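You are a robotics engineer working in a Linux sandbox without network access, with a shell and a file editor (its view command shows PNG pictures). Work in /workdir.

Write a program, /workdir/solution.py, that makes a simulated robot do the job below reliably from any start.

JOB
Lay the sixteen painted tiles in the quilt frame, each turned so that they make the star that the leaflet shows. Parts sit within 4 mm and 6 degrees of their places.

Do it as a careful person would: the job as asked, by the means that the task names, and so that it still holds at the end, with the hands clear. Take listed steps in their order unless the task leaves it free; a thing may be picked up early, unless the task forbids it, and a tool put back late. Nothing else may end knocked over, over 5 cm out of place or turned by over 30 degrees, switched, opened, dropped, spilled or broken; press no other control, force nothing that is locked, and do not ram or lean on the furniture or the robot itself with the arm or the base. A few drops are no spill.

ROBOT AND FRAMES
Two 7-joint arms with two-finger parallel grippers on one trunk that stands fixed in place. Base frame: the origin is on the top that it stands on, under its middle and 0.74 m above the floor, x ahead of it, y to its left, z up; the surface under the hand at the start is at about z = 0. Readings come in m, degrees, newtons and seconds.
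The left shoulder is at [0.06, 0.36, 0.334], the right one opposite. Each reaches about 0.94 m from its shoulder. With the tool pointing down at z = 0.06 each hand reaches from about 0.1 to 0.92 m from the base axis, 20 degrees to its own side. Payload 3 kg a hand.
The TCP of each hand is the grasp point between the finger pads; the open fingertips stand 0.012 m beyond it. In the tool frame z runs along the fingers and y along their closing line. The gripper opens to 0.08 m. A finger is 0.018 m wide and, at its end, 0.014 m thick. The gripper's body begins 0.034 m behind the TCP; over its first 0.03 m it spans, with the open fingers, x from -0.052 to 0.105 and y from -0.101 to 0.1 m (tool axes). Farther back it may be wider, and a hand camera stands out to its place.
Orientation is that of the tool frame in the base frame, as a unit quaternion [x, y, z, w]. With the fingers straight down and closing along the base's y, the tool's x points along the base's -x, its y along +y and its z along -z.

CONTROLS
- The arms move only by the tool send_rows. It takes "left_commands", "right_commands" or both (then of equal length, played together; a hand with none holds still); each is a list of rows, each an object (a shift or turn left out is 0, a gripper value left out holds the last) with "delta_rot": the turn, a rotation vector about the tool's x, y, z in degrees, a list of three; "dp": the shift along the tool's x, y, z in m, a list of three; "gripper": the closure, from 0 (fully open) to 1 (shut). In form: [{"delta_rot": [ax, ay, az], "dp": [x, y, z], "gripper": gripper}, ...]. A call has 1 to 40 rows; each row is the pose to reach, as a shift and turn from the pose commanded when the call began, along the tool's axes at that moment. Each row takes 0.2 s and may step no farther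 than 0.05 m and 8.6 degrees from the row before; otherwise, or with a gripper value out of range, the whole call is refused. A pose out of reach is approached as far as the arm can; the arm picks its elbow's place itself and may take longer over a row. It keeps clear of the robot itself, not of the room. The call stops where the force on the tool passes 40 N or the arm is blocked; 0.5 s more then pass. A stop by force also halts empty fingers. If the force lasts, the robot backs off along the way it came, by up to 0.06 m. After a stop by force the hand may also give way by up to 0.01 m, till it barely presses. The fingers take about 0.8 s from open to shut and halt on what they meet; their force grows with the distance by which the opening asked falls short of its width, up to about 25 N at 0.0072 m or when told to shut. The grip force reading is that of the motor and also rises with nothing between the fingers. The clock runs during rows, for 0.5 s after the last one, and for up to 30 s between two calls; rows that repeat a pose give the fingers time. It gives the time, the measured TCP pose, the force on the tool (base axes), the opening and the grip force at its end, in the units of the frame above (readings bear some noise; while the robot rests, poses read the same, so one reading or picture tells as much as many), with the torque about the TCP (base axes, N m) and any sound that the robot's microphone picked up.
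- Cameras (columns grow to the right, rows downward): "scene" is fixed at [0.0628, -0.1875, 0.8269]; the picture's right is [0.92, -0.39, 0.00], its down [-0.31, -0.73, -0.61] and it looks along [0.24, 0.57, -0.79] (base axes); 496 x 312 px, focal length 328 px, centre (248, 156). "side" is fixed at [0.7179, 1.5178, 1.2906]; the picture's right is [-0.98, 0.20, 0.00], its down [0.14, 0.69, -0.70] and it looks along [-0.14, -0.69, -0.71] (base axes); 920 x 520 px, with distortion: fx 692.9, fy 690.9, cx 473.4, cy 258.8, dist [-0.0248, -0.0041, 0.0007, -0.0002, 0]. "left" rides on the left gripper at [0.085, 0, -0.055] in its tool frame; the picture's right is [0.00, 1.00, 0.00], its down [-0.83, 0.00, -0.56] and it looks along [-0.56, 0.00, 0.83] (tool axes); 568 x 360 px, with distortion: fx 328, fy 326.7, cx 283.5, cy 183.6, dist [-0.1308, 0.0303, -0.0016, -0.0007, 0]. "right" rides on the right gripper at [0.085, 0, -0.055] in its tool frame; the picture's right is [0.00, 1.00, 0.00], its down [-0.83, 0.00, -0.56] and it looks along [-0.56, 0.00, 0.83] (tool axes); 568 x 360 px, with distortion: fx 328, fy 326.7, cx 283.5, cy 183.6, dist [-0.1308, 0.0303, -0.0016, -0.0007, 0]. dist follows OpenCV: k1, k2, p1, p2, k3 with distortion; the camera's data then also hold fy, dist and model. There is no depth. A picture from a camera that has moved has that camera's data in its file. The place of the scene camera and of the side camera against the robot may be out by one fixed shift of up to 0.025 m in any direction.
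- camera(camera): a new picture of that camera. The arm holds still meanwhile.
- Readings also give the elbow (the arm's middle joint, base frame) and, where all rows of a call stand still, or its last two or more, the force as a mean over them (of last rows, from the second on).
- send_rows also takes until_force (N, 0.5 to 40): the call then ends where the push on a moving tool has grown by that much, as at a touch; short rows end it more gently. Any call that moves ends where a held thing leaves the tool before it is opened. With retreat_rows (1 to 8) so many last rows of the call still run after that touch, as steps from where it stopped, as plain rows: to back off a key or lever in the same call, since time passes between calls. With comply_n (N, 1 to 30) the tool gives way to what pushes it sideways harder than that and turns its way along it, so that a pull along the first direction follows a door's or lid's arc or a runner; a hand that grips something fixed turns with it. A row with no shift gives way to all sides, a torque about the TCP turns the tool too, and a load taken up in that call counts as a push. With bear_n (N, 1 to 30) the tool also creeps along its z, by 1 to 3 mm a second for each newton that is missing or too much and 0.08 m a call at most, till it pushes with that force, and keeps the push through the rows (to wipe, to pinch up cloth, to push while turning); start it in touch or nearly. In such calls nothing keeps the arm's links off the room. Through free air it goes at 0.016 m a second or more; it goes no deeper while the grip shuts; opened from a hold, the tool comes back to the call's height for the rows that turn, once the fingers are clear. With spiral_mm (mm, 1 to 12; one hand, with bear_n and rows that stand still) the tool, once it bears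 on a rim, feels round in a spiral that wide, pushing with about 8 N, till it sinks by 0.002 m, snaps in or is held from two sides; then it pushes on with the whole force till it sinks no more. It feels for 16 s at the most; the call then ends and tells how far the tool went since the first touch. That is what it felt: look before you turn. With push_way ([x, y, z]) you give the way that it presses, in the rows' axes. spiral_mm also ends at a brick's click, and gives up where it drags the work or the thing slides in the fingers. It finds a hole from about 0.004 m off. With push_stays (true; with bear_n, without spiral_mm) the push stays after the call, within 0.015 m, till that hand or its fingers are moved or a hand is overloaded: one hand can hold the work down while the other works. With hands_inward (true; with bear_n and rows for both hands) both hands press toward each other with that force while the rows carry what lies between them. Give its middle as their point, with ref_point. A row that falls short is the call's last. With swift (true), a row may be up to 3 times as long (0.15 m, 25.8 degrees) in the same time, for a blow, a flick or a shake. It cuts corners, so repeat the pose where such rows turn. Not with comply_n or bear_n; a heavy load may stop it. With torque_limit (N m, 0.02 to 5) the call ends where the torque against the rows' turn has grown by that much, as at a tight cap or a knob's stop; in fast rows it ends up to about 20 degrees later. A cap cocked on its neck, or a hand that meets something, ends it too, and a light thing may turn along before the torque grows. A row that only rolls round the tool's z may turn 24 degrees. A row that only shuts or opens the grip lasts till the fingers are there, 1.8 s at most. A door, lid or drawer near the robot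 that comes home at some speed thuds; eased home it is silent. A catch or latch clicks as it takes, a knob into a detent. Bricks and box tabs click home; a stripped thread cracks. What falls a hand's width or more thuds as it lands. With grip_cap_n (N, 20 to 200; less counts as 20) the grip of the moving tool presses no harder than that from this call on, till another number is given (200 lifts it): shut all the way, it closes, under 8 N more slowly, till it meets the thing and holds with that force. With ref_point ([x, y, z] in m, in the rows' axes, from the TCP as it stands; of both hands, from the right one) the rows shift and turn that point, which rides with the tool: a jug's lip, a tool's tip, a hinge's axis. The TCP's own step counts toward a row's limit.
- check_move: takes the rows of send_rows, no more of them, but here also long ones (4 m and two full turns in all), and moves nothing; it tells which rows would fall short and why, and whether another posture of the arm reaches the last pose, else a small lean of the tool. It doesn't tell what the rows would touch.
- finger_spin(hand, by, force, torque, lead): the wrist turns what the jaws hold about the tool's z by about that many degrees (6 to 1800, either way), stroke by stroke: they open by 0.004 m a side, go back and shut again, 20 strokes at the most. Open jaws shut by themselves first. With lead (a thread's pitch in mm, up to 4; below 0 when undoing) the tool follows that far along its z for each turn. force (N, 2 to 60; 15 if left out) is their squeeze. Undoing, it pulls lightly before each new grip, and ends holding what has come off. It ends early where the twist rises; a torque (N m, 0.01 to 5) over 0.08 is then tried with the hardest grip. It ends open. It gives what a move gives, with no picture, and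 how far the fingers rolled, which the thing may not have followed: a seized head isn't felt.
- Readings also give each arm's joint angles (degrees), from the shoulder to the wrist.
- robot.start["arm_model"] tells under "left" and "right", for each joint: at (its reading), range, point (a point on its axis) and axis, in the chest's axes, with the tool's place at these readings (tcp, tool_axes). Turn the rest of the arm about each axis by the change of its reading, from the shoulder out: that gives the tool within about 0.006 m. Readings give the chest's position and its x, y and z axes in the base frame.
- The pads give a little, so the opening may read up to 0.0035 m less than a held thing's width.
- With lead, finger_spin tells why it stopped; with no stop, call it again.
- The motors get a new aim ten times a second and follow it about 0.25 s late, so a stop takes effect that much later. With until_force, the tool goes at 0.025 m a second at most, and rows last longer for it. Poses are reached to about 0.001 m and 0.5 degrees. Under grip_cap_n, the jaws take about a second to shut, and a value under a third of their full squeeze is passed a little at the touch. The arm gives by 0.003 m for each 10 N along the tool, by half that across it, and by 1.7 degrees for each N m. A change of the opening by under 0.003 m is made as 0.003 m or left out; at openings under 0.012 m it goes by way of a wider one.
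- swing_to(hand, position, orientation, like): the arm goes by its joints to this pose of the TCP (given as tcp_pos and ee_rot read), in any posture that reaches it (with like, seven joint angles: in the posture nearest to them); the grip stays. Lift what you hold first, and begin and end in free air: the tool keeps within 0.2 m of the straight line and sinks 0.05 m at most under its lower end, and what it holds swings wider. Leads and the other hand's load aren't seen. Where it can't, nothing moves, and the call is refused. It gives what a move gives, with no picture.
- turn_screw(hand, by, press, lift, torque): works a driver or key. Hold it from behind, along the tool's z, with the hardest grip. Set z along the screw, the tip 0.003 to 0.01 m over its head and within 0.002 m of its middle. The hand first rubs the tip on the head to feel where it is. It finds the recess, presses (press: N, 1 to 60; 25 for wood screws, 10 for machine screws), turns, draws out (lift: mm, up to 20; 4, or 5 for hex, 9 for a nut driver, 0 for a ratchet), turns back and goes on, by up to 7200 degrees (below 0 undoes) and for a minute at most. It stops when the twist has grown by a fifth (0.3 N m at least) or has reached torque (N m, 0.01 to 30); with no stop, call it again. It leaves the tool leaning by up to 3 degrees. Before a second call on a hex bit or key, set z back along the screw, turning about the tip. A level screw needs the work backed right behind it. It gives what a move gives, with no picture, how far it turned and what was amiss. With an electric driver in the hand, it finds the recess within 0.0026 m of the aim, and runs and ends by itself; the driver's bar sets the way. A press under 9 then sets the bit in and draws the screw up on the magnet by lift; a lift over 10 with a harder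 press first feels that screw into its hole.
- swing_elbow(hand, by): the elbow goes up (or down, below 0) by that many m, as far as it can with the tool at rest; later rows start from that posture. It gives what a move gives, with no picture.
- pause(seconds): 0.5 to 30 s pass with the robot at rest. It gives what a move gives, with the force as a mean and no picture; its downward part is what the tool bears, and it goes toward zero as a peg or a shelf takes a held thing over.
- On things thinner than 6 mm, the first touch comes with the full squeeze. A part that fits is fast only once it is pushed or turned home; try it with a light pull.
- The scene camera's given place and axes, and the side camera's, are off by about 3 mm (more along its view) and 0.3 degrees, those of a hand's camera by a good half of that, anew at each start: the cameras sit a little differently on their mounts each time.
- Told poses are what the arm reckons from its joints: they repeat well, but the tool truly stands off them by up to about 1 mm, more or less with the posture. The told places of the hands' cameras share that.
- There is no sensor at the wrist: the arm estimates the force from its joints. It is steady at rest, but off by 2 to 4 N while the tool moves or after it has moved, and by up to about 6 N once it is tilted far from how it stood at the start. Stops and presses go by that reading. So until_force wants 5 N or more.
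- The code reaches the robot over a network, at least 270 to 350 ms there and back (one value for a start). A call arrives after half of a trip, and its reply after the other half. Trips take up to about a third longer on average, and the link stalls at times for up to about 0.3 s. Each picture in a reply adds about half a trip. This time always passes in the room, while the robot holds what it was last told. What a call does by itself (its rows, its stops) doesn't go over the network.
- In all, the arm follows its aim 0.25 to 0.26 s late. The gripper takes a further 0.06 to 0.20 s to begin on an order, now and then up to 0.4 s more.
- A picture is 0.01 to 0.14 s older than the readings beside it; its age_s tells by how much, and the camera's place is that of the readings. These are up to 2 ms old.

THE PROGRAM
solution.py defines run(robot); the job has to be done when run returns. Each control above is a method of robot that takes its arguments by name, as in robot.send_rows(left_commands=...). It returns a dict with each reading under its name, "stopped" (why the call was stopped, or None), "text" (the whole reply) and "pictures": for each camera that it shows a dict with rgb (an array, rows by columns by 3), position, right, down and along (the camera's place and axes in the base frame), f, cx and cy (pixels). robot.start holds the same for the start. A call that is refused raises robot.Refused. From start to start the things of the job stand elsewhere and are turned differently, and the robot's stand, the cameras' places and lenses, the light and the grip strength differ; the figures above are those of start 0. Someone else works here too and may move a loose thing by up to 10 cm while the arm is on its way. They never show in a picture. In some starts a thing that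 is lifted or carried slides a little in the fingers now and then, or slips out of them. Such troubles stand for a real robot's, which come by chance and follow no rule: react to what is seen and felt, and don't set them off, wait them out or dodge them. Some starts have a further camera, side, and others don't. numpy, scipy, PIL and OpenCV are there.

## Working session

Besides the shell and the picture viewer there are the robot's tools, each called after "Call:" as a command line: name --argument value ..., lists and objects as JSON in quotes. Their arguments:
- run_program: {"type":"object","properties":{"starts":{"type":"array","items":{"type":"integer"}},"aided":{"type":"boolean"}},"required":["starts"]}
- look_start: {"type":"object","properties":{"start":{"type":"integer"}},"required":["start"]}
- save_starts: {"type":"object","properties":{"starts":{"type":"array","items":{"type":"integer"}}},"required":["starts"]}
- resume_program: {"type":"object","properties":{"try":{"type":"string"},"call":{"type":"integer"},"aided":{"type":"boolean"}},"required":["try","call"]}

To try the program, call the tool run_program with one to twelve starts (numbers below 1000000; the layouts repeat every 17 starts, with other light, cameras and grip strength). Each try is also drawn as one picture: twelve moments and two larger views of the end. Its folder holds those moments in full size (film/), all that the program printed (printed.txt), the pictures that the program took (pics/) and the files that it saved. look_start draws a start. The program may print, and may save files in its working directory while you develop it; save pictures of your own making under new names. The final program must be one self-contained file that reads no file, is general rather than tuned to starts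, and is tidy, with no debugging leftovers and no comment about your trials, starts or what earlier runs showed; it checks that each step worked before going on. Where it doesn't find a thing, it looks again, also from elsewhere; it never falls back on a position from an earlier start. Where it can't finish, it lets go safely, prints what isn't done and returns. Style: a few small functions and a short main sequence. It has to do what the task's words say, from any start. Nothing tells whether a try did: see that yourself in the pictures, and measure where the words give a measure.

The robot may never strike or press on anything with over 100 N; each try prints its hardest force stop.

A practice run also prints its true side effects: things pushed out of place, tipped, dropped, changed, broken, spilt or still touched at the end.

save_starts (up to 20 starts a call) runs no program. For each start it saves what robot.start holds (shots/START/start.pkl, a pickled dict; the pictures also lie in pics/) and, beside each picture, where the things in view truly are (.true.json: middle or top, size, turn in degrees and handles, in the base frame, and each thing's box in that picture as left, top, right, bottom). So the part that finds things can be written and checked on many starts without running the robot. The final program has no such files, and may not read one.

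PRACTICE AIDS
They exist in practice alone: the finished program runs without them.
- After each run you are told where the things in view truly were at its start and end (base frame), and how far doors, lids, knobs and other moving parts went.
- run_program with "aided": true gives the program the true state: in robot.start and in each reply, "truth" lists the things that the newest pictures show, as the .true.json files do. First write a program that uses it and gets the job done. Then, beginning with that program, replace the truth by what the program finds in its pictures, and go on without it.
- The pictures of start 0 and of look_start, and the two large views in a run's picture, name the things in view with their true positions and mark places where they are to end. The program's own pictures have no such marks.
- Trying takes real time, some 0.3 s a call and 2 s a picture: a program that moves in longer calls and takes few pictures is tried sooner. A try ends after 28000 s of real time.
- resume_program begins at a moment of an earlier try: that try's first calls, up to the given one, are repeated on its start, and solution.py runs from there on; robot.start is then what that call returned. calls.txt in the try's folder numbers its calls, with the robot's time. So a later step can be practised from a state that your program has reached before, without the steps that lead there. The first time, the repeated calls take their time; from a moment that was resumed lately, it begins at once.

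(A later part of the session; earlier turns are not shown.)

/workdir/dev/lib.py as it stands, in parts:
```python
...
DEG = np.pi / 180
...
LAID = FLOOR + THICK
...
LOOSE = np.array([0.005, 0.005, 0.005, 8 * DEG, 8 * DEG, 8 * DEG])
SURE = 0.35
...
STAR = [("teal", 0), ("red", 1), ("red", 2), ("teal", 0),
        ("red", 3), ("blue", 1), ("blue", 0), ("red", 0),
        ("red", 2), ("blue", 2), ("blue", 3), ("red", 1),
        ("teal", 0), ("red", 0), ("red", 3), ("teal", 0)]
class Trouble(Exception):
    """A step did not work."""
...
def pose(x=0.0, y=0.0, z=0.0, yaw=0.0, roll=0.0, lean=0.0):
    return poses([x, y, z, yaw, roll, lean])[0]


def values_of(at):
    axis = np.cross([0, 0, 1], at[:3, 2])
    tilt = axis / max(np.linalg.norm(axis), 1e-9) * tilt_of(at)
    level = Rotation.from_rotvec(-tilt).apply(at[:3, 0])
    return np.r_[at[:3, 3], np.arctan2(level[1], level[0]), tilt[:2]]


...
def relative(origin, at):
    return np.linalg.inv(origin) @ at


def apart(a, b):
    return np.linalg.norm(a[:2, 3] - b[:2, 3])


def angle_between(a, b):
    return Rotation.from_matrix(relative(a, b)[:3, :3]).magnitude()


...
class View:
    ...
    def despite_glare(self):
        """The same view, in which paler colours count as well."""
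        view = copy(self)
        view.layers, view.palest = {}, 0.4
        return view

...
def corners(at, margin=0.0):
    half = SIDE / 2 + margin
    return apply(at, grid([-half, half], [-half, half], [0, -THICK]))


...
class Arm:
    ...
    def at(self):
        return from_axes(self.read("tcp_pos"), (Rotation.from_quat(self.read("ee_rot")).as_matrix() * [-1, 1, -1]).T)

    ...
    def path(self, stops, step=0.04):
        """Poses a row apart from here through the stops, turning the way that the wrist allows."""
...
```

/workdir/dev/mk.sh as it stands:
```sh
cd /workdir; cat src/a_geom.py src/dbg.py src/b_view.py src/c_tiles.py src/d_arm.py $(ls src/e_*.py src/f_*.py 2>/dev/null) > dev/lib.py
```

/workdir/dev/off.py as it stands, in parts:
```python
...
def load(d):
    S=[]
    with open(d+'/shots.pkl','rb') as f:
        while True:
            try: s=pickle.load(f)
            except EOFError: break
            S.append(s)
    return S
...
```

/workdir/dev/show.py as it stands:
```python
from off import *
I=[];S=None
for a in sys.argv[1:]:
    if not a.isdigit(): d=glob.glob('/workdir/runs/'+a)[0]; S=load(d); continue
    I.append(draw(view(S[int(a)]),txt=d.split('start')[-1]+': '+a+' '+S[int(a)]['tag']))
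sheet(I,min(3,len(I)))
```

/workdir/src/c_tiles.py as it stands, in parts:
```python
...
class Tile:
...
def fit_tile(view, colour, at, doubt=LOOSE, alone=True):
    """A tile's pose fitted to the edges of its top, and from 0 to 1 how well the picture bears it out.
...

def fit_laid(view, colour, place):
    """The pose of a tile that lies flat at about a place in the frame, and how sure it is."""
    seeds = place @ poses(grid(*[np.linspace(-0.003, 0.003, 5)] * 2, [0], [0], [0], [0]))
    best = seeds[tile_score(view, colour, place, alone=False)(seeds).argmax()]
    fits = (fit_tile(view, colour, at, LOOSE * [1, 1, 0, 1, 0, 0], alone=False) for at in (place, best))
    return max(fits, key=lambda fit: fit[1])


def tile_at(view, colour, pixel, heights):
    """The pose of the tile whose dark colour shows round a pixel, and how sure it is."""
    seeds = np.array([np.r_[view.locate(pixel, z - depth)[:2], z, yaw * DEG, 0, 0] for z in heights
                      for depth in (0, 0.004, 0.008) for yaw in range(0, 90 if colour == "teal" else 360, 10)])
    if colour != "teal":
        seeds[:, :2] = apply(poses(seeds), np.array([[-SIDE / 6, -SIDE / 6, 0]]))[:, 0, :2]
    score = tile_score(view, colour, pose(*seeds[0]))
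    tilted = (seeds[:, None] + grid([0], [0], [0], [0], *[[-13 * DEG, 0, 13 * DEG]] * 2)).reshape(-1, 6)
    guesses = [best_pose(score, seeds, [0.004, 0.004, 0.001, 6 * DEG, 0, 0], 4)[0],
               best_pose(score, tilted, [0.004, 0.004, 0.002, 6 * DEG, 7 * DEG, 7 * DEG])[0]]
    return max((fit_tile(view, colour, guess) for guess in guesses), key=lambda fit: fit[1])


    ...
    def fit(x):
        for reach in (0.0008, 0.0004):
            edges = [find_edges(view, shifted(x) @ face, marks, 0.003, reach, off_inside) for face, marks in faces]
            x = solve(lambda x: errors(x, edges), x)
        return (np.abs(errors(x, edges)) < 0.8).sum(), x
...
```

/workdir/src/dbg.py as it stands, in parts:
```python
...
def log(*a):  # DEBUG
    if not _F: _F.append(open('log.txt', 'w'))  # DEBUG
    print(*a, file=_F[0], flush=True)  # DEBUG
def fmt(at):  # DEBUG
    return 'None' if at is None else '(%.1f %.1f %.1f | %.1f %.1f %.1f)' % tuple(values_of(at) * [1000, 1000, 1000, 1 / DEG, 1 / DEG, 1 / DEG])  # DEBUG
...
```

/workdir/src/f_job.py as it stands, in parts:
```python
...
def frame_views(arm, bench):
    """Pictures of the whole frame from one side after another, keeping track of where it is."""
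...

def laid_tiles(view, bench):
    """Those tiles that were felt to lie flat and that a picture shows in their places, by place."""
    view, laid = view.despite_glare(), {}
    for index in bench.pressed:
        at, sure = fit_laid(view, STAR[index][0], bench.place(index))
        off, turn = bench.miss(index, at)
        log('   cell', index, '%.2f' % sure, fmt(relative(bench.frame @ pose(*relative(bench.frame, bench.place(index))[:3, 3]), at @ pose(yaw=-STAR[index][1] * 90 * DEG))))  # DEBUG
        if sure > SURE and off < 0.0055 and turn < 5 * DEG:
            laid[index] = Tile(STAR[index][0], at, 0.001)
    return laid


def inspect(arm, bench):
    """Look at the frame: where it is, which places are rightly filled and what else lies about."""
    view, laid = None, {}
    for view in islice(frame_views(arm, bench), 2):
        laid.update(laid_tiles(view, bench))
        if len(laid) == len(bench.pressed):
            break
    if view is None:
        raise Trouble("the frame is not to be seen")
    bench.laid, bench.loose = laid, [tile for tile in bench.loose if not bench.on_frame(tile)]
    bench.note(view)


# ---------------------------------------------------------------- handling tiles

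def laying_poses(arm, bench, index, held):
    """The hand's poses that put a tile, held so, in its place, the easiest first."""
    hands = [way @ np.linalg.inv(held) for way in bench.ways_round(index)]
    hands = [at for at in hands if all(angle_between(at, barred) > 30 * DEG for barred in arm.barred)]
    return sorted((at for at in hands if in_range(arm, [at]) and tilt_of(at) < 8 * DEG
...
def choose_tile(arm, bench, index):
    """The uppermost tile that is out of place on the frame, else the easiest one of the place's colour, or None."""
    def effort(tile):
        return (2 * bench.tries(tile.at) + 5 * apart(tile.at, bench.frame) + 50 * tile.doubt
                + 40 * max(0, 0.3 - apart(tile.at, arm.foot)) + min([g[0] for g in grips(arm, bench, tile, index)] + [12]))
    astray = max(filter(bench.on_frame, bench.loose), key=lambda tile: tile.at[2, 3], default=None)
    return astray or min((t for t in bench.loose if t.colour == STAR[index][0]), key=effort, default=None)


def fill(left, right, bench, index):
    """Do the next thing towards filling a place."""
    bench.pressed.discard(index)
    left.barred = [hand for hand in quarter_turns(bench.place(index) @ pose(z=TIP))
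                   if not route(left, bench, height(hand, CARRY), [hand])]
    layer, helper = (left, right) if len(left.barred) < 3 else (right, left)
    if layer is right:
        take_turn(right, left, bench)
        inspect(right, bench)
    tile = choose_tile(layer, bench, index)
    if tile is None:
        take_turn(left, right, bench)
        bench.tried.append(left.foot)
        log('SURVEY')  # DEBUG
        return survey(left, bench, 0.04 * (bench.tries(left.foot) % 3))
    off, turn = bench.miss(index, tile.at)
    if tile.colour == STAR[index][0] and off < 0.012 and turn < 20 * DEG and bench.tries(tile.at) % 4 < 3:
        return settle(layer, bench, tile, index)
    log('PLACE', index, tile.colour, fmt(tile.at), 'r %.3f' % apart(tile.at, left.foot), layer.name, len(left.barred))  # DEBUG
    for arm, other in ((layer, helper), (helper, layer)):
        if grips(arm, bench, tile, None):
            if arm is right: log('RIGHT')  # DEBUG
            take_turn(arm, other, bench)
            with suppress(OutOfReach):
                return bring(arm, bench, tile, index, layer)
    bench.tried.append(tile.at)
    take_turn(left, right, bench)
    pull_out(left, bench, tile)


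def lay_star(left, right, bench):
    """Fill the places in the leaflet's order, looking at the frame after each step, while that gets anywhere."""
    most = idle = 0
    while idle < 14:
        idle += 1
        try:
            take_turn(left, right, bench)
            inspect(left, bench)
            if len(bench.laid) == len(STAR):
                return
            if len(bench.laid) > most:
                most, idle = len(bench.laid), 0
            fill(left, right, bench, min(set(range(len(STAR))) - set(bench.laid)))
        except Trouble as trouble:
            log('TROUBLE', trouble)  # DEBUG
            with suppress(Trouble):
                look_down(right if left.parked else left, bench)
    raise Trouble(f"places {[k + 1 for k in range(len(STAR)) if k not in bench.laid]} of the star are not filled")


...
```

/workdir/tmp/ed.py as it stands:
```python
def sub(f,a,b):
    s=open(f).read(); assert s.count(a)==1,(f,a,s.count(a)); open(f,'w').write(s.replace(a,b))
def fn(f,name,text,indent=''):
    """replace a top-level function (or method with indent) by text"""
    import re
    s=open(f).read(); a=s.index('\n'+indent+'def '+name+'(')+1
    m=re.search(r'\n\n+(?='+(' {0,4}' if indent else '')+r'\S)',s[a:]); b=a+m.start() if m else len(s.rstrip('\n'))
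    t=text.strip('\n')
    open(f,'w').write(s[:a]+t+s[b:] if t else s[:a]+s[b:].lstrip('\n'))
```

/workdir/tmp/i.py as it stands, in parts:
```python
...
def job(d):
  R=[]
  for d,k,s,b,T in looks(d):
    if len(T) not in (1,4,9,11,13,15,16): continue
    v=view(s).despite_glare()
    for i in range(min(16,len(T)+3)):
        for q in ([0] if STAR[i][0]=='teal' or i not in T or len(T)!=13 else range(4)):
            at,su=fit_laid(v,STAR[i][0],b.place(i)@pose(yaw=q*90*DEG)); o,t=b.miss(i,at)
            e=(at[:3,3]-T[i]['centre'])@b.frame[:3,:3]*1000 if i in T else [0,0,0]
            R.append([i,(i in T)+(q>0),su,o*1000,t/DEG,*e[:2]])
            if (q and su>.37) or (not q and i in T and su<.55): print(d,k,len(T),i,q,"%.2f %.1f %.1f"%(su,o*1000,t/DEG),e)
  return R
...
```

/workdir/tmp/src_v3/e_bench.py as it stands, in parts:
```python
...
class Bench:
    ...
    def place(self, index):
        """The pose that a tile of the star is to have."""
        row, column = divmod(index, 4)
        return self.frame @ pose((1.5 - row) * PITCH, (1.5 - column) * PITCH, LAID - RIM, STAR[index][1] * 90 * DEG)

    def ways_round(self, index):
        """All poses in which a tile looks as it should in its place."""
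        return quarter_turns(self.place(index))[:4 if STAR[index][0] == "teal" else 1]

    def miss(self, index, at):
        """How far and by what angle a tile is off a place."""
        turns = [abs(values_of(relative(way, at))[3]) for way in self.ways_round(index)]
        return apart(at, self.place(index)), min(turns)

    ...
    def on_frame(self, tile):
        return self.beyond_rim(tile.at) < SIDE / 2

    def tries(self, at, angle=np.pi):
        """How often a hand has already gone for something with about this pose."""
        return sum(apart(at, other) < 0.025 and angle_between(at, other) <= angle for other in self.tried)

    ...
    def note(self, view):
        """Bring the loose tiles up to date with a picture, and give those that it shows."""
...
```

```bash
cd /workdir; python3 dev/seg.py '013*t21' 96 107 | cut -c1-130; cd dev; python3 show.py '013*t21' 98 100 101 103 104 106
```

```text
== 013_start21
look 96 look_at<approach
note 1 shown 3 loose 13 laid
tile red (345.5 69.9 24.7 | 176.9 -0.1 -0.1) 0.0037
go l 346 70 51.2|177 -0 -0
go l 346 70 31.2|177 -0 -0
shut 0.0387
go l 346 71 85.6|177 -1 -0
go l 378 262 76.0|-30 -3 -4
DROP 13 (17.6 -22.0 35.0 | 14.4 0.3 -5.0)
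TROUBLE drop test
go l 377 262 76.8|-30 -3 -4
go l 377 262 220.0|-30 0 0
look 97 views_from<look_down
note 0 shown 2 loose 13 laid
go l 388 256 175.0|-44 6 6
look 98 views_from<frame_views
cell 9 0.24 (-1.5 0.0 0.0 | 0.7 0.0 0.0)
cell 10 0.23 (-2.4 -0.7 0.0 | 0.6 0.0 0.0)
go l 409 265 175.0|-89 8 0
look 99 views_from<frame_views
cell 9 0.34 (-1.7 -0.0 0.0 | 1.0 0.0 0.0)
cell 10 0.18 (-2.7 -0.7 0.0 | 0.4 0.0 0.0)
note 2 shown 3 loose 11 laid
PLACE 9 red (383.0 260.0 52.2 | -28.2 -0.9 0.2) r 0.338 left 1
go l 383 261 110.2|-28 -1 0
look 100 look_at<approach
note 2 shown 4 loose 11 laid
tile red (382.4 259.7 52.5 | -28.7 -0.5 1.1) 0.0045
go l 383 260 75.5|-29 -0 1
go l 382 260 55.5|-29 -0 1
shut 0.0393
go l 384 260 110.9|-29 -0 1
go l 279 134 76.0|16 -0 0
go l 280 133 28.0|16 -0 0 STOP the force on the tool changed by as mu
go l 280 133 83.5|16 -0 0
go l 388 256 175.0|-44 6 6
look 101 views_from<frame_views
cell 10 0.85 (-6.1 -0.7 0.0 | 0.8 0.0 0.0)
go l 409 265 175.0|-89 8 0
look 102 views_from<frame_views
cell 10 0.84 (-6.3 -0.7 0.0 | 0.9 0.0 0.0)
note 2 shown 5 loose 11 laid
PLACE 9 blue (376.9 238.6 37.2 | -133.0 0.7 0.0) r 0.339 left 1
PULL blue (376.9 238.6 37.2 | -133.0 0.7 0.0)
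go l 378 238 104.2|-21 0 0
look 103 look_at<pull_out
note 2 shown 5 loose 11 laid
tile blue (376.8 237.8 36.0 | -132.9 -0.1 -0.3) 0.0041
shut 0.0
go l 378 238 61.2|-21 0 0
go l 378 238 46.2|-21 0 0 e[0.1 0.2 2.2] STOP the force on the tool changed by as mu
go l 353 263 46.9|-21 0 0 e[1.7 -0.4 1.5] STOP the force on the tool passed its limit
go l 353 263 104.2|-21 0 0
look 104 look_at<pull_out
note 2 shown 5 loose 11 laid
tile blue (366.6 247.4 37.7 | -133.6 -2.1 0.3) 0.0045
go l 388 256 175.0|-44 6 6
look 105 views_from<frame_views
cell 10 0.12 (-2.4 -0.0 0.0 | -0.3 0.0 0.0)
go l 409 265 175.0|-89 8 0
look 106 views_from<frame_views
cell 10 0.14 (-2.8 -0.3 0.0 | -0.6 0.0 0.0)
note 4 shown 5 loose 11 laid
PLACE 9 blue (367.7 247.6 36.4 | -133.3 0.1 0.6) r 0.328 left 1
PULL blue (367.7 247.6 36.4 | -133.3 0.1 0.6)
TROUBLE the fingers cannot get at a blue tile
go l 409 265 174.7|-89 8 0
go l 409 265 220.0|-89 0 0
look 107 views_from<look_down
note 4 shown 5 loose 11 laid
go l 388 256 175.0|-44 6 6
```

View /workdir/tmp/a.png

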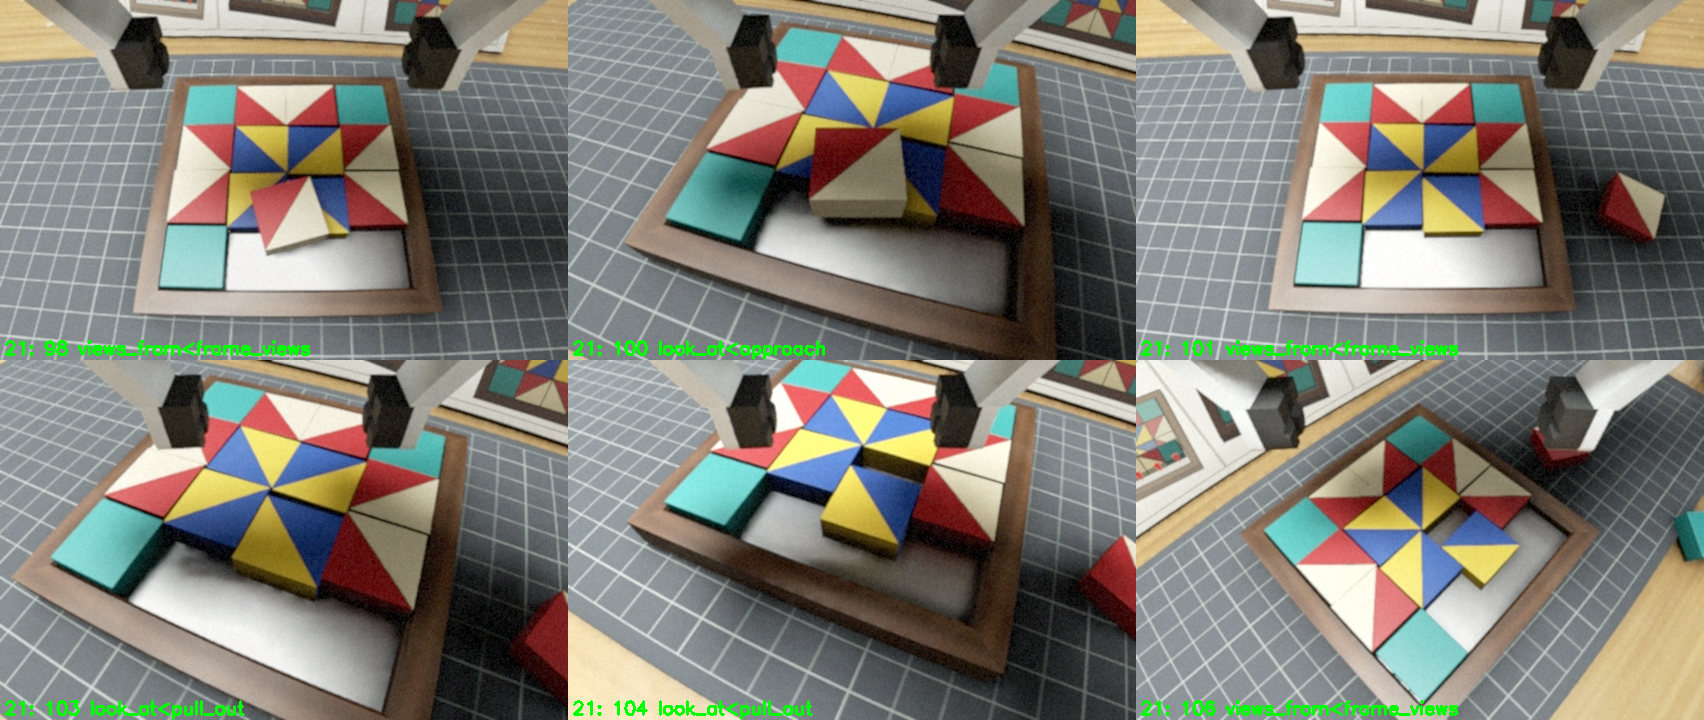

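```bash
cd /workdir; for d in runs/01[123]_*; do grep -A14 '^PULL' $d/log.txt | grep -v "short" | awk -v d=$d '/^PULL/{printf "\n%s ",d; n=0} /^ tile/{printf "T%s %s %s ",$3,$4,$5} /^  go/{n++; if(n>=3&&n<=4){s=$0; sub(/.*left /,"",s); sub(/\] \[[^]]*\] 0\.0.*hand\): /,"] STOP ",s); sub(/\] \[[^]]*\] 0\.0.*/,"]",s); printf "| %s ",substr(s,1,90)}}'; done | grep '|' | cut -c6-280; grep '^ frame (' runs/013_start21/log.txt | sed -n '30,42p'
```

```text
011_start11 | (385.7 254.4 170.0 | -44.7 15.5 15.7) err [0.1 0.6 0.3] [1.3, 1.1, 2.4] 
011_start11 | (522.0 224.3 47.5 | -56.3 0.0 0.0) err [-0.   0.6 -0.1] [1.2, 2.1, 2.5] | hand): the force on the tool changed by as much as was asked; the commanded pose now lies  
011_start2 | (561.0 358.1 170.0 | -44.9 15.5 15.6) err [ 0.1 -0.4  0. ] [0.1, -0.3, -0.5] 
011_start2 | (561.7 358.6 170.0 | -44.9 15.5 15.6) err [-0.1 -0.1 -0.3] [0.1, -1.1, -1.0] 
011_start2 | (561.5 358.7 170.0 | -44.9 15.5 15.6) err [-0.1 -0.1  0.5] [0.6, -1.2, -0.6] 
012_start16 T(565.0 263.6 23.9 | hand): the force on the tool changed by as much as was asked; the commanded pose now lies  | (591.5 287.8 34.2 | -10.8 0.0 0.0) err [-0.3  0.   1.3] [-3.9, -2.8, 6.9] T(571.3 270.6 24.2 
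013_start21 T(376.8 237.8 36.0 | hand): the force on the tool changed by as much as was asked; the commanded pose now lies  | hand): the force on the tool passed its limit at 60 N (the readings are from after the sto T(366.6 247.4 37.7 
013_start21 | (388.4 255.5 175.0 | -43.8 5.5 5.8) err [ 0.  -0.8 -0.1] [0.0, 0.2, 0.1] 
013_start21 | (388.2 255.5 175.0 | -43.8 5.5 5.8) err [-0.1 -0.7 -0.1] [1.6, 0.2, 0.2] 
013_start21 | (388.3 255.6 175.0 | -43.8 5.5 5.8) err [0.3 0.1 0.1] [-1.1, -0.5, -0.7] 
013_start21 | (388.2 255.6 175.0 | -43.8 5.5 5.8) err [ 0.4 -0.3 -0.3] [-0.4, 0.6, -1.4] 
013_start21 | (388.3 255.5 175.0 | -43.8 5.5 5.8) err [0.1 0.5 0.1] [0.3, 0.7, 1.8] 
013_start21 | (388.2 255.4 175.0 | -43.8 5.5 5.8) err [0.3 0.1 0.3] [0.5, -0.5, 0.2] 
013_start21 | (388.4 255.7 175.0 | -43.8 5.5 5.8) err [0.4 0.1 0.3] [-0.2, 1.4, -0.1] 
013_start21 | (388.4 255.6 175.0 | -43.8 5.5 5.8) err [ 0.5 -0.2 -0.3] [-0.7, -1.5, 0.2] 
013_start21 | (388.3 255.4 175.0 | -43.8 5.5 5.8) err [ 0.3  0.1 -0.3] [0.9, 0.0, 1.4] 
013_start21 | (388.3 255.4 175.0 | -43.8 5.5 5.8) err [0.1 0.4 0.1] [-1.8, 0.9, 1.0] 
013_start21 | (388.3 255.3 175.0 | -43.8 5.5 5.8) err [ 0.8 -0.4  0.1] [-0.8, 1.3, 0.0] 
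013_start21 | (408.3 264.9 350.0 | -88.7 0.4 0.1) err [-0.3  0.8  0.1] [-1.1, 0.4, -2.4] |   go right (440.3 -360.1 350.0 | -0.1 0.0 0.0) err [-0.2  0.2 -0.2] [-0.4, 0.6, 0.9] 
 frame (409.6 235.0 30.0 | -43.8 0.0 0.0)
 frame (409.8 235.1 30.0 | -43.7 0.0 0.0)
 frame (410.0 234.8 30.0 | -43.8 0.0 0.0)
 frame (409.8 234.9 30.0 | -43.7 0.0 0.0)
 frame (410.0 234.7 30.0 | -43.8 0.0 0.0)
 frame (409.7 234.9 30.0 | -43.8 0.0 0.0)
 frame (410.1 234.7 30.0 | -43.8 0.0 0.0)
 frame (409.6 234.9 30.0 | -43.7 0.0 0.0)
 frame (409.9 234.8 30.0 | -43.8 0.0 0.0)
 frame (409.8 235.0 30.0 | -43.7 0.0 0.0)
 frame (410.0 234.8 30.0 | -43.8 0.0 0.0)
 frame (409.7 234.8 30.0 | -43.7 0.0 0.0)
 frame (409.9 234.7 30.0 | -43.8 0.0 0.0)
```

```bash
cd /workdir; python3 dev/seg.py '012*t7' 67 77 | cut -c1-110 | grep -v "^note\|^cell" | head -70;  python3 dev/seg.py '012*t13' 70 77 q | cut -c1-110 | grep -v "^note\|^cell"
```

```text
== 012_start7
look 67 views_from<frame_views
PLACE 14 red (169.1 423.1 9.6 | -29.1 -0.6 2.4) r 0.126 left 1
RIGHT
go l 439 327 350.0|-45 0 0
go r 314 281 230.0|45 0 0
look 68 views_from<calibrate
go r 297 354 170.0|10 0 0
look 69 views_from<calibrate
go r 380 277 170.0|75 0 0
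look 70 views_from<calibrate
go r 264 232 150.0|45 7 -7
look 71 views_from<calibrate
mount [-0.1571  0.6014  0.9555 -0.5838 -0.5234 -0.4884  0.0369  0.0113 -0.0434 -0.6069] 132 [0.1131 0.2114]
 short x4 the arm would meet the other arm
go r 302 77 350.0|90 0 0
PULL red (169.1 423.1 9.6 | -29.1 -0.6 2.4)
 short x16 the arm would meet the robot's body
go l 194 453 67.7|50 -37 31
look 72 look_at<pull_out
tile red (175.8 422.0 15.8 | -29.1 -1.5 -1.1) 0.0036
go l 384 395 175.0|-45 6 6
look 73 views_from<frame_views
PLACE 14 red (175.8 422.0 15.8 | -29.1 -1.5 -1.1) r 0.131 left 1
 short x16 the arm would meet the robot's body
RIGHT
go l 439 327 350.0|-45 0 0
 short x4 the arm would meet the other arm
PULL red (175.8 422.0 15.8 | -29.1 -1.5 -1.1)
 short x8 the arm would meet the robot's body
go l 188 453 77.6|68 -37 15
look 74 look_at<pull_out
tile red (175.9 421.5 15.7 | -29.3 -0.4 -0.5) 0.0038
shut 0.0
go l 180 432 42.8|68 -37 15
go l 180 432 27.8|68 -37 15 e[0.3 0.2 3.4] STOP the force on the tool changed by as mu
go l 205 457 29.7|68 -37 15 F[-0.6 -3.8 4.7]
go l 213 478 77.6|68 -37 15 e[0.6 0.7 -1.8]
look 75 look_at<pull_out
tile red (198.8 445.6 14.3 | -29.0 -3.3 -1.9) 0.0037
go l 439 327 350.0|-45 0 0 e[-0.2 -1.7 -0.4]
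go l 384 394 175.0|-45 6 6
look 76 views_from<frame_views
PLACE 14 red (198.8 445.6 14.3 | -29.0 -3.3 -1.9) r 0.163 left 1
 short x4 the arm would meet the robot's body
go l 219 436 70.0|-30 12 26 e[1.8 0.4 1.1]
look 77 look_at<approach
tile red (199.1 446.1 14.1 | -29.5 -2.4 -0.4) 0.0035
 short x6 the arm would meet the robot's body
go l 208 463 71.5|60 -22 10
== 012_start13
look 70 views_from<frame_views
 short x9 joint 4 at its end (1 is at the shoulder)
PLACE 15 teal (150.4 272.9 12.0 | 21.7 0.7 -1.6) r 0.125 left 2
 short x4 the arm would meet the robot's body
RIGHT
 short x12 the arm would meet the robot's body
PULL teal (150.4 272.9 12.0 | 21.7 0.7 -1.6)
 short x16 joint 4 at its end (1 is at the shoulder)
look 71 look_at<pull_out
tile teal (149.5 272.2 13.2 | 21.7 -0.6 -0.0) 0.0037
go l 160 264 23.7|-44 33 35 e[0.0 0.4 7.1] STOP the force on the tool changed by as mu
go l 160 264 23.7|-44 33 35 e[-0.1 0.7 7.1] STOP the force on the tool changed by as mu
go l 160 264 23.7|-44 33 35 e[0.1 0.7 7.1] STOP the force on the tool changed by as mu
look 72 look_at<pull_out
tile teal (152.9 265.0 13.8 | 24.2 0.6 -0.3) 0.0038
look 73 views_from<frame_views
 short x4 joint 4 at its end (1 is at the shoulder)
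PLACE 15 teal (152.9 265.0 13.8 | 24.2 0.6 -0.3) r 0.133 left 1
 short x12 joint 4, 7 at its end (1 is at the shoulder)
RIGHT
 short x12 the arm would meet the robot's body
PULL teal (152.9 265.0 13.8 | 24.2 0.6 -0.3)
 short x28 the arm would meet the robot's body
look 74 look_at<pull_out
tile teal (153.4 265.4 13.0 | 24.2 -0.4 0.5) 0.0037
go l 162 256 25.5|-46 34 34 e[-0.3 0.2 5.5] F[0.5 -0.9 5.5] STOP the force on the tool changed by as mu
go l 162 256 25.5|-46 34 34 e[-0.3 -0.1 5.5] STOP the force on the tool changed by as mu
go l 162 256 25.5|-46 34 34 e[-0.0 -0.1 5.5] STOP the force on the tool changed by as mu
look 75 look_at<pull_out
tile teal (150.0 259.8 13.7 | 23.8 0.7 -1.0) 0.0039
look 76 views_from<frame_views
 short x4 joint 4 at its end (1 is at the shoulder)
PLACE 15 teal (150.0 259.8 13.7 | 23.8 0.7 -1.0) r 0.135 left 1
 short x12 joint 4, 7 at its end (1 is at the shoulder)
RIGHT
 short x8 the arm would meet the robot's body
look 77 look_at<approach
tile teal (151.4 259.8 14.9 | 23.7 0.1 -0.1) 0.0029
 short x8 the arm would meet the robot's body
```

```bash
cd /workdir; python3 - <<'E'
import json,numpy as np
L=json.load(open('dev/layouts.json'))
it=L.items() if isinstance(L,dict) else enumerate(L)
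for k,v in it:
    if str(k)=='0': print(str(v)[:400])
E
python3 dev/seg.py '012*t13' 66 81 j | cut -c1-130 | grep -v "^note\|^cell" | head -90
```

```text
[[0.443, 0.337], [[0.639, 0.378, 0.016, 84.0, 0], [0.109, 0.208, 0.016, 12.0, 0], [0.228, 0.016, 0.016, 20.0, 0], [0.152, 0.091, 0.016, 38.0, 0], [0.584, 0.464, 0.016, 148.0, 0], [0.328, 0.238, 0.016, -63.0, 0], [0.573, 0.592, 0.016, -101.0, 0], [0.756, 0.445, 0.016, 149.0, 0], [0.179, 0.162, 0.016, 61.0, 0], [0.612, 0.534, 0.016, 158.0, 0], [0.337, 0.012, 0.014, 172.0, 15], [0.385, 0.502, 0.015, 
== 012_start13
look 66 line_up<lay
held (-1.3 0.7 -6.7 | -89.9 -0.3 0.7) was (-0.2 0.0 -6.9 | -89.9 -0.3 0.1) 1.00
frame low (0.2 0.6 0.3 | 0.0 0.0 0.0) [ 9 11]
go l 341 258 67.0|-45 -0 -1 11 2 8 173 -4 4 -22
go l 341 258 55.0|-45 -0 -1 11 5 6 173 -8 2 -19
go l 348 258 55.0|-45 -0 -1 14 6 3 171 -11 2 -18
go l 348 258 49.0|-45 -0 -1 16 8 0 171 -12 0 -17
release 14 low 6.0 (0.1 0.1 5.7 | 0.0 0.2 -0.1) [0.1 0.1 5.6]
go l 349 258 64.6|-45 -1 -0 5 3 13 172 -4 5 -23
shut 0.0
go l 348 258 48.0|-45 0 0 13 8 3 170 -14 2 -16
go l 348 258 76.0|-45 0 0 6 -0 13 172 -1 9 -24
go l 383 252 175.0|-45 6 6 7 -17 14 162 1 42 -25
look 67 views_from<frame_views
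 short x4 joint 4 at its end (1 is at the shoulder)
PLACE 15 teal (143.7 211.9 19.2 | 14.1 -7.6 -7.8) r 0.170 left 1
 short x8 the arm would meet the robot's body
go l 147 187 74.0|-74 31 3 83 -4 -16 172 -14 43 7
look 68 look_at<approach
TROUBLE a teal tile is not where it was expected
go l 146 188 76.0|-74 31 3 83 -5 -16 172 -14 44 7
go l 146 188 220.0|-74 31 3 82 -37 -13 168 -13 80 6
look 69 views_from<look_down
go l 383 252 175.0|-45 6 6 60 -21 -44 160 -25 46 -6
look 70 views_from<frame_views
 short x9 joint 4 at its end (1 is at the shoulder)
PLACE 15 teal (150.4 272.9 12.0 | 21.7 0.7 -1.6) r 0.125 left 2
 short x4 the arm would meet the robot's body
RIGHT
go l 439 327 350.0|-45 0 0 52 -41 -41 145 -27 71 -16
swing left (438.6 326.8 350.0 | -45.0 0.0 0.0) (438.3 326.7 350.0 | -45.0 0.2 -0.1) [5.4 -30.7 -0.3 146.2 -0.4 64.4 -39.7] 989.4
swing left (335.0 836.2 350.0 | 60.0 0.0 0.0) (334.6 836.4 350.6 | 60.0 -0.1 0.2) [35.1 3.0 -96.1 116.0 3.3 64.5 -2.4] 993.1
swing right (302.4 77.2 350.0 | 90.0 0.0 0.0) (302.1 77.4 350.5 | 90.0 0.1 -0.2) [58.8 -9.0 2.1 126.2 0.2 62.7 -29.2] 995.9
 short x12 the arm would meet the robot's body
swing right (302.4 77.2 350.0 | 90.0 0.0 0.0) (302.3 77.5 350.2 | 89.8 0.1 -0.1) [58.8 -9.0 2.1 126.2 0.4 62.6 -29.1] 1001.3
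swing right (440.0 -360.1 350.0 | 0.0 0.0 0.0) (439.8 -360.4 350.0 | -0.2 0.1 -0.2) [0.3 -30.8 -0.3 146.3 -0.1 64.3 0.3] 1004.0
swing left (438.6 326.8 350.0 | -45.0 0.0 0.0) (438.7 326.8 349.7 | -44.7 -0.0 -0.1) [5.4 -30.6 -0.4 146.2 -0.1 64.4 -39.6] 1007.8
PULL teal (150.4 272.9 12.0 | 21.7 0.7 -1.6)
 short x16 joint 4 at its end (1 is at the shoulder)
go l 178 246 70.1|-44 33 35 16 7 26 164 -4 58 3
look 71 look_at<pull_out
tile teal (149.5 272.2 13.2 | 21.7 -0.6 -0.0) 0.0037
shut 0.0
go l 160 264 38.7|-44 33 35 17 14 23 167 -9 49 7
go l 160 264 23.7|-44 33 35 e[0.0 0.4 7.1] 17 16 22 166 -11 48 8 STOP the force on the tool changed by as mu
go l 160 264 23.7|-44 33 35 e[-0.1 0.7 7.1] 17 16 22 167 -11 48 8 STOP the force on the tool changed by as mu
go l 160 264 23.7|-44 33 35 e[0.1 0.7 7.1] 17 16 22 166 -11 48 8 STOP the force on the tool changed by as mu
go l 184 239 29.3|-44 33 35 18 18 22 161 -11 51 8
go l 203 221 70.1|-44 33 35 17 10 25 159 -5 60 4
look 72 look_at<pull_out
tile teal (152.9 265.0 13.8 | 24.2 0.6 -0.3) 0.0038
go l 383 252 175.0|-45 6 6 8 -16 12 161 -1 42 -24
look 73 views_from<frame_views
 short x4 joint 4 at its end (1 is at the shoulder)
PLACE 15 teal (152.9 265.0 13.8 | 24.2 0.6 -0.3) r 0.133 left 1
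 short x12 joint 4, 7 at its end (1 is at the shoulder)
RIGHT
go l 439 327 350.0|-45 0 0 5 -31 0 146 0 64 -40
swing left (438.6 326.8 350.0 | -45.0 0.0 0.0) (438.9 326.6 349.9 | -44.9 0.0 0.1) [4.7 -30.5 0.3 146.0 0.2 64.6 -40.0] 1055.6
swing left (335.0 836.2 350.0 | 60.0 0.0 0.0) (335.2 836.4 350.5 | 59.9 -0.1 0.1) [35.2 3.2 -96.2 116.1 3.5 64.3 -2.6] 1059.3
swing right (302.4 77.2 350.0 | 90.0 0.0 0.0) (301.9 77.4 350.4 | 90.2 0.1 -0.2) [59.0 -9.1 2.0 126.2 0.2 62.6 -29.2] 1062.2
 short x12 the arm would meet the robot's body
swing right (302.4 77.2 350.0 | 90.0 0.0 0.0) (302.2 76.9 350.4 | 90.0 0.1 -0.2) [58.9 -9.1 2.0 126.3 0.2 62.6 -29.2] 1067.6
swing right (440.0 -360.1 350.0 | 0.0 0.0 0.0) (440.0 -360.9 350.5 | 0.0 0.1 0.0) [0.3 -30.7 -0.4 146.1 -0.1 64.5 0.0] 1070.3
swing left (438.6 326.8 350.0 | -45.0 0.0 0.0) (438.8 326.8 350.3 | -45.3 -0.1 -0.1) [5.5 -30.7 -0.5 146.1 -0.3 64.4 -40.1] 1074.1
PULL teal (152.9 265.0 13.8 | 24.2 0.6 -0.3)
 short x28 the arm would meet the robot's body
go l 180 237 71.9|-46 34 34 e[-1.5 1.7 0.3] 17 7 27 164 -4 58 3
look 74 look_at<pull_out
tile teal (153.4 265.4 13.0 | 24.2 -0.4 0.5) 0.0037
shut 0.0
go l 162 256 40.5|-46 34 34 17 14 24 166 -9 50 7
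go l 162 256 25.5|-46 34 34 e[-0.3 0.2 5.5] F[0.5 -0.9 5.5] 18 16 23 165 -11 49 8 STOP the force on the tool changed by as mu
go l 162 256 25.5|-46 34 34 e[-0.3 -0.1 5.5] 18 16 23 165 -11 49 8 STOP the force on the tool changed by as mu
go l 162 256 25.5|-46 34 34 e[-0.0 -0.1 5.5] 18 16 23 165 -11 49 8 STOP the force on the tool changed by as mu
go l 162 221 29.5|-46 34 34 20 18 26 161 -8 50 11
go l 180 202 71.9|-46 34 34 19 10 29 159 -2 60 6
look 75 look_at<pull_out
tile teal (150.0 259.8 13.7 | 23.8 0.7 -1.0) 0.0039
go l 383 252 175.0|-45 6 6 8 -16 13 161 0 42 -25
look 76 views_from<frame_views
 short x4 joint 4 at its end (1 is at the shoulder)
PLACE 15 teal (150.0 259.8 13.7 | 23.8 0.7 -1.0) r 0.135 left 1
 short x12 joint 4, 7 at its end (1 is at the shoulder)
RIGHT
go l 439 327 350.0|-45 0 0 4 -31 1 146 1 64 -41
swing left (438.6 326.8 350.0 | -45.0 0.0 0.0) (438.7 326.4 350.0 | -44.9 0.2 0.2) [3.9 -30.5 1.1 146.0 0.5 64.7 -40.3] 1126.2
swing left (335.0 836.2 350.0 | 60.0 0.0 0.0) (334.6 837.0 350.0 | 60.2 -0.1 -0.1) [35.1 2.3 -96.0 116.0 2.7 64.4 -1.9] 1130.0
swing right (302.4 77.2 350.0 | 90.0 0.0 0.0) (302.1 77.5 349.7 | 90.2 -0.1 0.1) [58.6 -8.8 2.4 125.9 0.4 63.0 -29.4] 1132.7
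```

```bash
cd /workdir; python3 - <<'E'
import sys; sys.path.insert(0,'tmp')
from ed import *
f='src/e_bench.py'
sub(f,'''    def tries(self''','''    def stray(self):
        """The uppermost tile that is out of place on the frame, or None."""
        return max(filter(self.on_frame, self.loose), key=lambda tile: tile.at[2, 3], default=None)

    def nearly_laid(self, tile, index):
        """Whether a push will do to bring a tile into a place."""
        off, turn = self.miss(index, tile.at)
        on_floor = corners(tile.at)[:, 2].max() < LAID + 0.005
        return tile.colour == STAR[index][0] and off < (0.028 if on_floor else 0.012) and turn < 20 * DEG

    def empty_places(self):
        """The places still to be filled: first that in which a stray tile nearly lies, then in the leaflet's order."""
        stray = self.stray()
        return sorted(set(range(len(STAR))) - set(self.laid), key=lambda k: (not (stray and self.nearly_laid(stray, k)), k))

    def tries(self''')
f='src/f_job.py'
sub(f,'''    astray = max(filter(bench.on_frame, bench.loose), key=lambda tile: tile.at[2, 3], default=None)
    return astray or min(''','''    return bench.stray() or min(''')
sub(f,'"""The uppermost tile that is out of place on the frame, else the easiest','"""A stray tile on the frame, else the easiest')
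sub(f,'''    off, turn = bench.miss(index, tile.at)
    if tile.colour == STAR[index][0] and off < 0.012 and turn < 20 * DEG and bench.tries(tile.at) % 4 < 3:''','''    if bench.nearly_laid(tile, index) and bench.tries(tile.at) % 4 < 3:''')
sub(f,"min(set(range(len(STAR))) - set(bench.laid)))","bench.empty_places()[0])")
sub(f,"{[k + 1 for k in range(len(STAR)) if k not in bench.laid]}","{sorted(k + 1 for k in bench.empty_places())}")
E
python3 dev/seg.py '013*t18' 46 66 q | cut -c1-130 | grep -v "^note\|frame low"; cd dev; python3 show.py '013*t18' 50 52 54
```

```text
== 013_start18
look 46 views_from<frame_views
cell 4 0.87 (1.7 -7.3 0.0 | -0.0 0.0 0.0)
look 47 views_from<frame_views
PLACE 5 blue (396.4 210.7 35.3 | 73.0 -0.4 1.1) r 0.368 left 1
look 48 look_at<approach
tile blue (395.8 210.8 36.2 | 73.5 0.3 -0.4) 0.0036
go l 290 114 27.8|29 0 0 STOP the force on the tool changed by as mu
look 49 views_from<frame_views
cell 4 0.87 (1.5 -7.3 0.0 | -0.0 0.0 0.0)
look 50 views_from<frame_views
PLACE 5 blue (610.8 366.6 24.1 | 59.8 -0.2 -0.1) r 0.551 left 1
look 51 look_at<approach
tile blue (611.0 366.6 23.9 | 60.1 0.1 -0.5) 0.0033
look 52 line_up<lay
held (0.2 -0.2 -6.9 | 89.7 -0.7 0.3) was (-0.5 0.2 -6.7 | 90.3 0.0 -0.1) 0.89
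go l 428 232 55.3|-45 0 -1 e[0.4 -0.0 3.2] STOP the force on the tool changed by as mu
go l 428 232 55.3|-45 0 -1 e[0.6 -0.4 3.3] STOP the force on the tool changed by as mu
go l 428 232 55.3|-45 0 -1 e[0.2 -1.1 3.1] STOP the force on the tool changed by as mu
go l 544 340 31.4|0 0 -0 e[-0.4 0.3 1.7] STOP the force on the tool changed by as mu
TROUBLE a tile did not go down beside its neighbours
look 53 views_from<look_down
look 54 views_from<frame_views
cell 4 0.87 (1.5 -7.5 0.0 | -0.1 0.0 0.0)
look 55 views_from<frame_views
PLACE 5 blue (544.1 339.4 22.8 | 90.5 1.3 -1.2) r 0.484 left 1
look 56 look_at<approach
tile blue (543.5 339.7 24.1 | 90.4 1.4 -0.1) 0.0032
look 57 line_up<lay
held (0.2 -0.3 -7.3 | 89.6 -0.6 0.3) was (-0.3 -0.0 -6.5 | 90.0 -0.3 0.1) 1.00
go l 428 232 55.7|-45 0 -1 e[0.4 0.1 3.3] STOP the force on the tool changed by as mu
go l 428 232 55.7|-45 0 -1 e[0.1 -0.2 3.2] STOP the force on the tool changed by as mu
go l 428 232 55.7|-45 0 -1 e[0.6 0.3 3.3] STOP the force on the tool changed by as mu
TROUBLE a tile did not go down beside its neighbours
look 58 views_from<look_down
look 59 views_from<frame_views
cell 4 0.87 (1.6 -7.5 0.0 | 0.0 0.0 0.0)
look 60 views_from<frame_views
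PLACE 5 blue (544.1 339.5 22.7 | 90.3 0.5 -0.0) r 0.484 left 1
look 61 look_at<approach
tile blue (543.1 339.4 24.4 | 90.4 1.1 -0.1) 0.0032
look 62 line_up<lay
held (0.5 -0.3 -6.4 | 89.4 -1.3 0.8) was (-0.5 -0.2 -5.8 | 89.9 -0.3 0.2) 0.96
go l 428 232 54.8|-44 0 -2 e[0.2 0.7 3.4] STOP the force on the tool changed by as mu
go l 428 232 54.8|-44 0 -2 e[0.1 0.2 3.4] F[1.0 1.6 4.1] STOP the force on the tool changed by as mu
go l 428 232 54.8|-44 0 -2 e[-0.1 0.2 3.3] STOP the force on the tool changed by as mu
TROUBLE a tile did not go down beside its neighbours
look 63 views_from<look_down
look 64 views_from<frame_views
cell 4 0.39 (1.5 -4.3 0.0 | 0.4 0.0 0.0)
PLACE 5 blue (545.2 340.4 24.7 | 90.8 0.0 -0.5) r 0.486 left 1
look 65 look_at<approach
tile blue (545.3 339.8 24.1 | 90.6 0.6 -0.3) 0.0033
look 66 line_up<lay
held (0.6 -0.2 -7.4 | 89.9 -0.5 0.7) was (0.0 0.2 -7.1 | 90.1 0.0 0.1) 1.00
release 5 low 5.0 (0.7 0.2 5.3 | -0.4 -0.3 0.2) [0.9 0.1 5.1]
```

View /workdir/tmp/a.png

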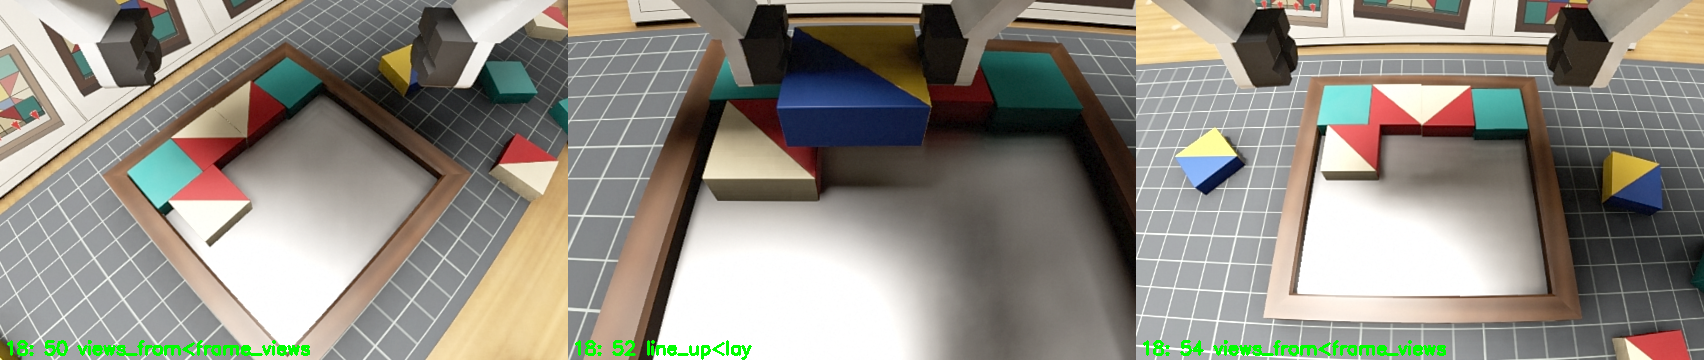

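```bash
cd /workdir; python3 - <<'E'
import sys; sys.path.insert(0,'tmp')
from ed import *
f='src/f_job.py'
fn(f,'laid_tiles','')
fn(f,'inspect','''
def inspect(arm, bench):
    """Look at the frame: where it is, which of the tiles pressed home lie right and what else lies about."""
    view, fits = None, {index: [] for index in bench.pressed}
    for view in islice(frame_views(arm, bench), 2):
        bench.laid, pale = {}, view.despite_glare()
        for index in bench.pressed:
            fits[index].append(fit_laid(pale, STAR[index][0], bench.place(index)))
            at, sure = surest(fits[index])
            log('   cell', index, '%.2f' % sure, fmt(relative(bench.frame @ pose(*relative(bench.frame, bench.place(index))[:3, 3]), at @ pose(yaw=-STAR[index][1] * 90 * DEG))))  # DEBUG
            if sure > SURE and bench.within(index, at, 0.0055, 5 * DEG):
                bench.laid[index] = Tile(STAR[index][0], at, 0.001)
        if len(bench.laid) == len(bench.pressed):
            break
    if view is None:
        raise Trouble("the frame is not to be seen")
    bench.loose = [tile for tile in bench.loose if not bench.on_frame(tile)]
    bench.note(view)
''')
f='src/e_bench.py'
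fn(f,'miss','''
    def within(self, index, at, distance, angle):
        """Whether a tile's pose is that near to a place."""
        turns = [abs(values_of(relative(way, at))[3]) for way in self.ways_round(index)]
        return apart(at, self.place(index)) < distance and min(turns) < angle
''','    ')
sub(f,'''        off, turn = self.miss(index, tile.at)
''','')
sub(f,"and off < (0.028 if on_floor else 0.012) and turn < 20 * DEG","and self.within(index, tile.at, 0.028 if on_floor else 0.012, 20 * DEG)")
f='src/c_tiles.py'
sub(f,"np.linspace(-0.003, 0.003, 5)","np.linspace(-0.0075, 0.0075, 11)")
sub(f,'''    fits = (fit_tile(view, colour, at, LOOSE * [1, 1, 0, 1, 0, 0], alone=False) for at in (place, best))
    return max(fits, key=lambda fit: fit[1])
''','''    return surest(fit_tile(view, colour, at, LOOSE * [1, 1, 0, 1, 0, 0], alone=False) for at in (place, best))
''')
sub(f,"    return max((fit_tile(view, colour, guess) for guess in guesses), key=lambda fit: fit[1])","    return surest(fit_tile(view, colour, guess) for guess in guesses)")
sub(f,"def fit_laid(",'''def surest(fits):
    return max(fits, key=lambda fit: fit[1])


def fit_laid(''')
sub('tmp/i.py',"o,t=b.miss(i,at)","o,t=apart(at,b.place(i)),angle_between(at,b.place(i))")
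E
sh dev/mk.sh; python3 tmp/i.py '01[23]*' | tail -8;  python3 dev/seg.py '013*t17' 118 136 q | cut -c1-130 | grep -v "^note\|frame low"; cd dev; python3 show.py '013*t17' 120 121 122 123 124 135
```

```text
runs/012_start2 87 15 8 0 0.53 1.5 0.1 [0.7811 0.1455 8.    ]
runs/012_start2 92 16 7 0 0.45 0.8 0.1 [-0.9121  1.7495  8.    ]
runs/012_start2 92 16 8 0 0.54 1.5 0.2 [0.748  0.1292 8.    ]
runs/013_start21 94 13 8 0 0.55 2.1 0.3 [0.6697 0.5665 8.    ]
empty max 0.08 wrong turn max 0.37
 min sure [0.88, 0.53, 0.61, 0.87, 0.61, 0.61, 0.69, 0.45, 0.53, 0.74, 0.72, 0.0, 0.61, 0.61, 0.56, 0.87]
 max off [2.9, 3.6, 2.5, 5.9, 2.7, 3.2, 3.7, 3.2, 5.0, 3.0, 7.0, 6.6, 5.1, 1.7, 2.2, 1.5] 10.498431220127472
[-0.0757  0.5477] [0.7491 0.7913] [2.1678 2.9433]
== 013_start17
look 118 look_at<approach
tile teal (338.0 206.9 23.2 | -4.2 -0.6 -0.2) 0.0035
DROP 15 (22.7 -19.5 33.9 | 74.0 -0.1 1.7)
TROUBLE drop test
look 119 views_from<look_down
look 120 views_from<frame_views
PLACE 15 teal (320.7 303.7 35.4 | 44.5 13.2 -12.9) r 0.267 left 1
 short x12 joint 4 at its end (1 is at the shoulder)
look 121 look_at<approach
tile teal (311.6 300.0 41.3 | 43.9 27.9 -19.7) 0.0037
 short x16 the arm would meet the robot's body
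look 122 look_at<approach
tile teal (316.0 300.7 37.6 | 45.2 13.2 -17.4) 0.0039
 short x12 joint 4, 7 at its end (1 is at the shoulder)
look 123 look_at<approach
tile teal (313.7 296.6 30.8 | 45.6 29.2 -30.1) 0.0037
 short x12 joint 7 at its end (1 is at the shoulder)
look 124 look_at<approach
tile teal (315.0 299.6 37.1 | 44.3 20.9 -15.0) 0.0037
 short x28 the arm would meet the robot's body
look 125 look_at<approach
tile teal (311.5 298.4 38.1 | 44.6 29.2 -21.7) 0.0038
TROUBLE a tile could not be made out
look 126 views_from<look_down
look 127 views_from<frame_views
PLACE 15 teal (311.5 298.4 38.1 | 44.6 29.2 -21.7) r 0.259 left 1
 short x2 the arm would meet the robot's body
look 128 look_at<approach
tile teal (316.7 299.5 36.9 | 45.4 12.0 -16.4) 0.0039
 short x60 the arm would meet the robot's body
look 129 look_at<approach
tile teal (310.6 297.9 40.9 | 44.0 29.4 -21.9) 0.0037
 short x20 joint 4 at its end (1 is at the shoulder)
look 130 look_at<approach
tile teal (319.5 302.3 38.2 | 45.8 13.6 -15.9) 0.0039
 short x40 the arm would meet the robot's body
look 131 look_at<approach
tile teal (319.5 302.3 38.2 | 45.8 13.6 -15.9) 0.0039
 short x32 joint 4 at its end (1 is at the shoulder)
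look 132 look_at<approach
tile teal (315.0 298.8 35.5 | 44.9 13.5 -14.2) 0.0038
TROUBLE a tile could not be made out
look 133 views_from<look_down
look 134 views_from<frame_views
PLACE 15 teal (315.0 298.8 35.5 | 44.9 13.5 -14.2) r 0.262 left 1
 short x32 joint 4 at its end (1 is at the shoulder)
look 135 look_at<approach
tile teal (314.4 297.2 31.3 | 45.2 29.4 -28.1) 0.0037
 short x24 joint 4 at its end (1 is at the shoulder)
look 136 views_from<frame_views
PLACE 15 teal (339.4 209.0 24.2 | 0.1 -0.1 -0.3) r 0.318 left 1
```

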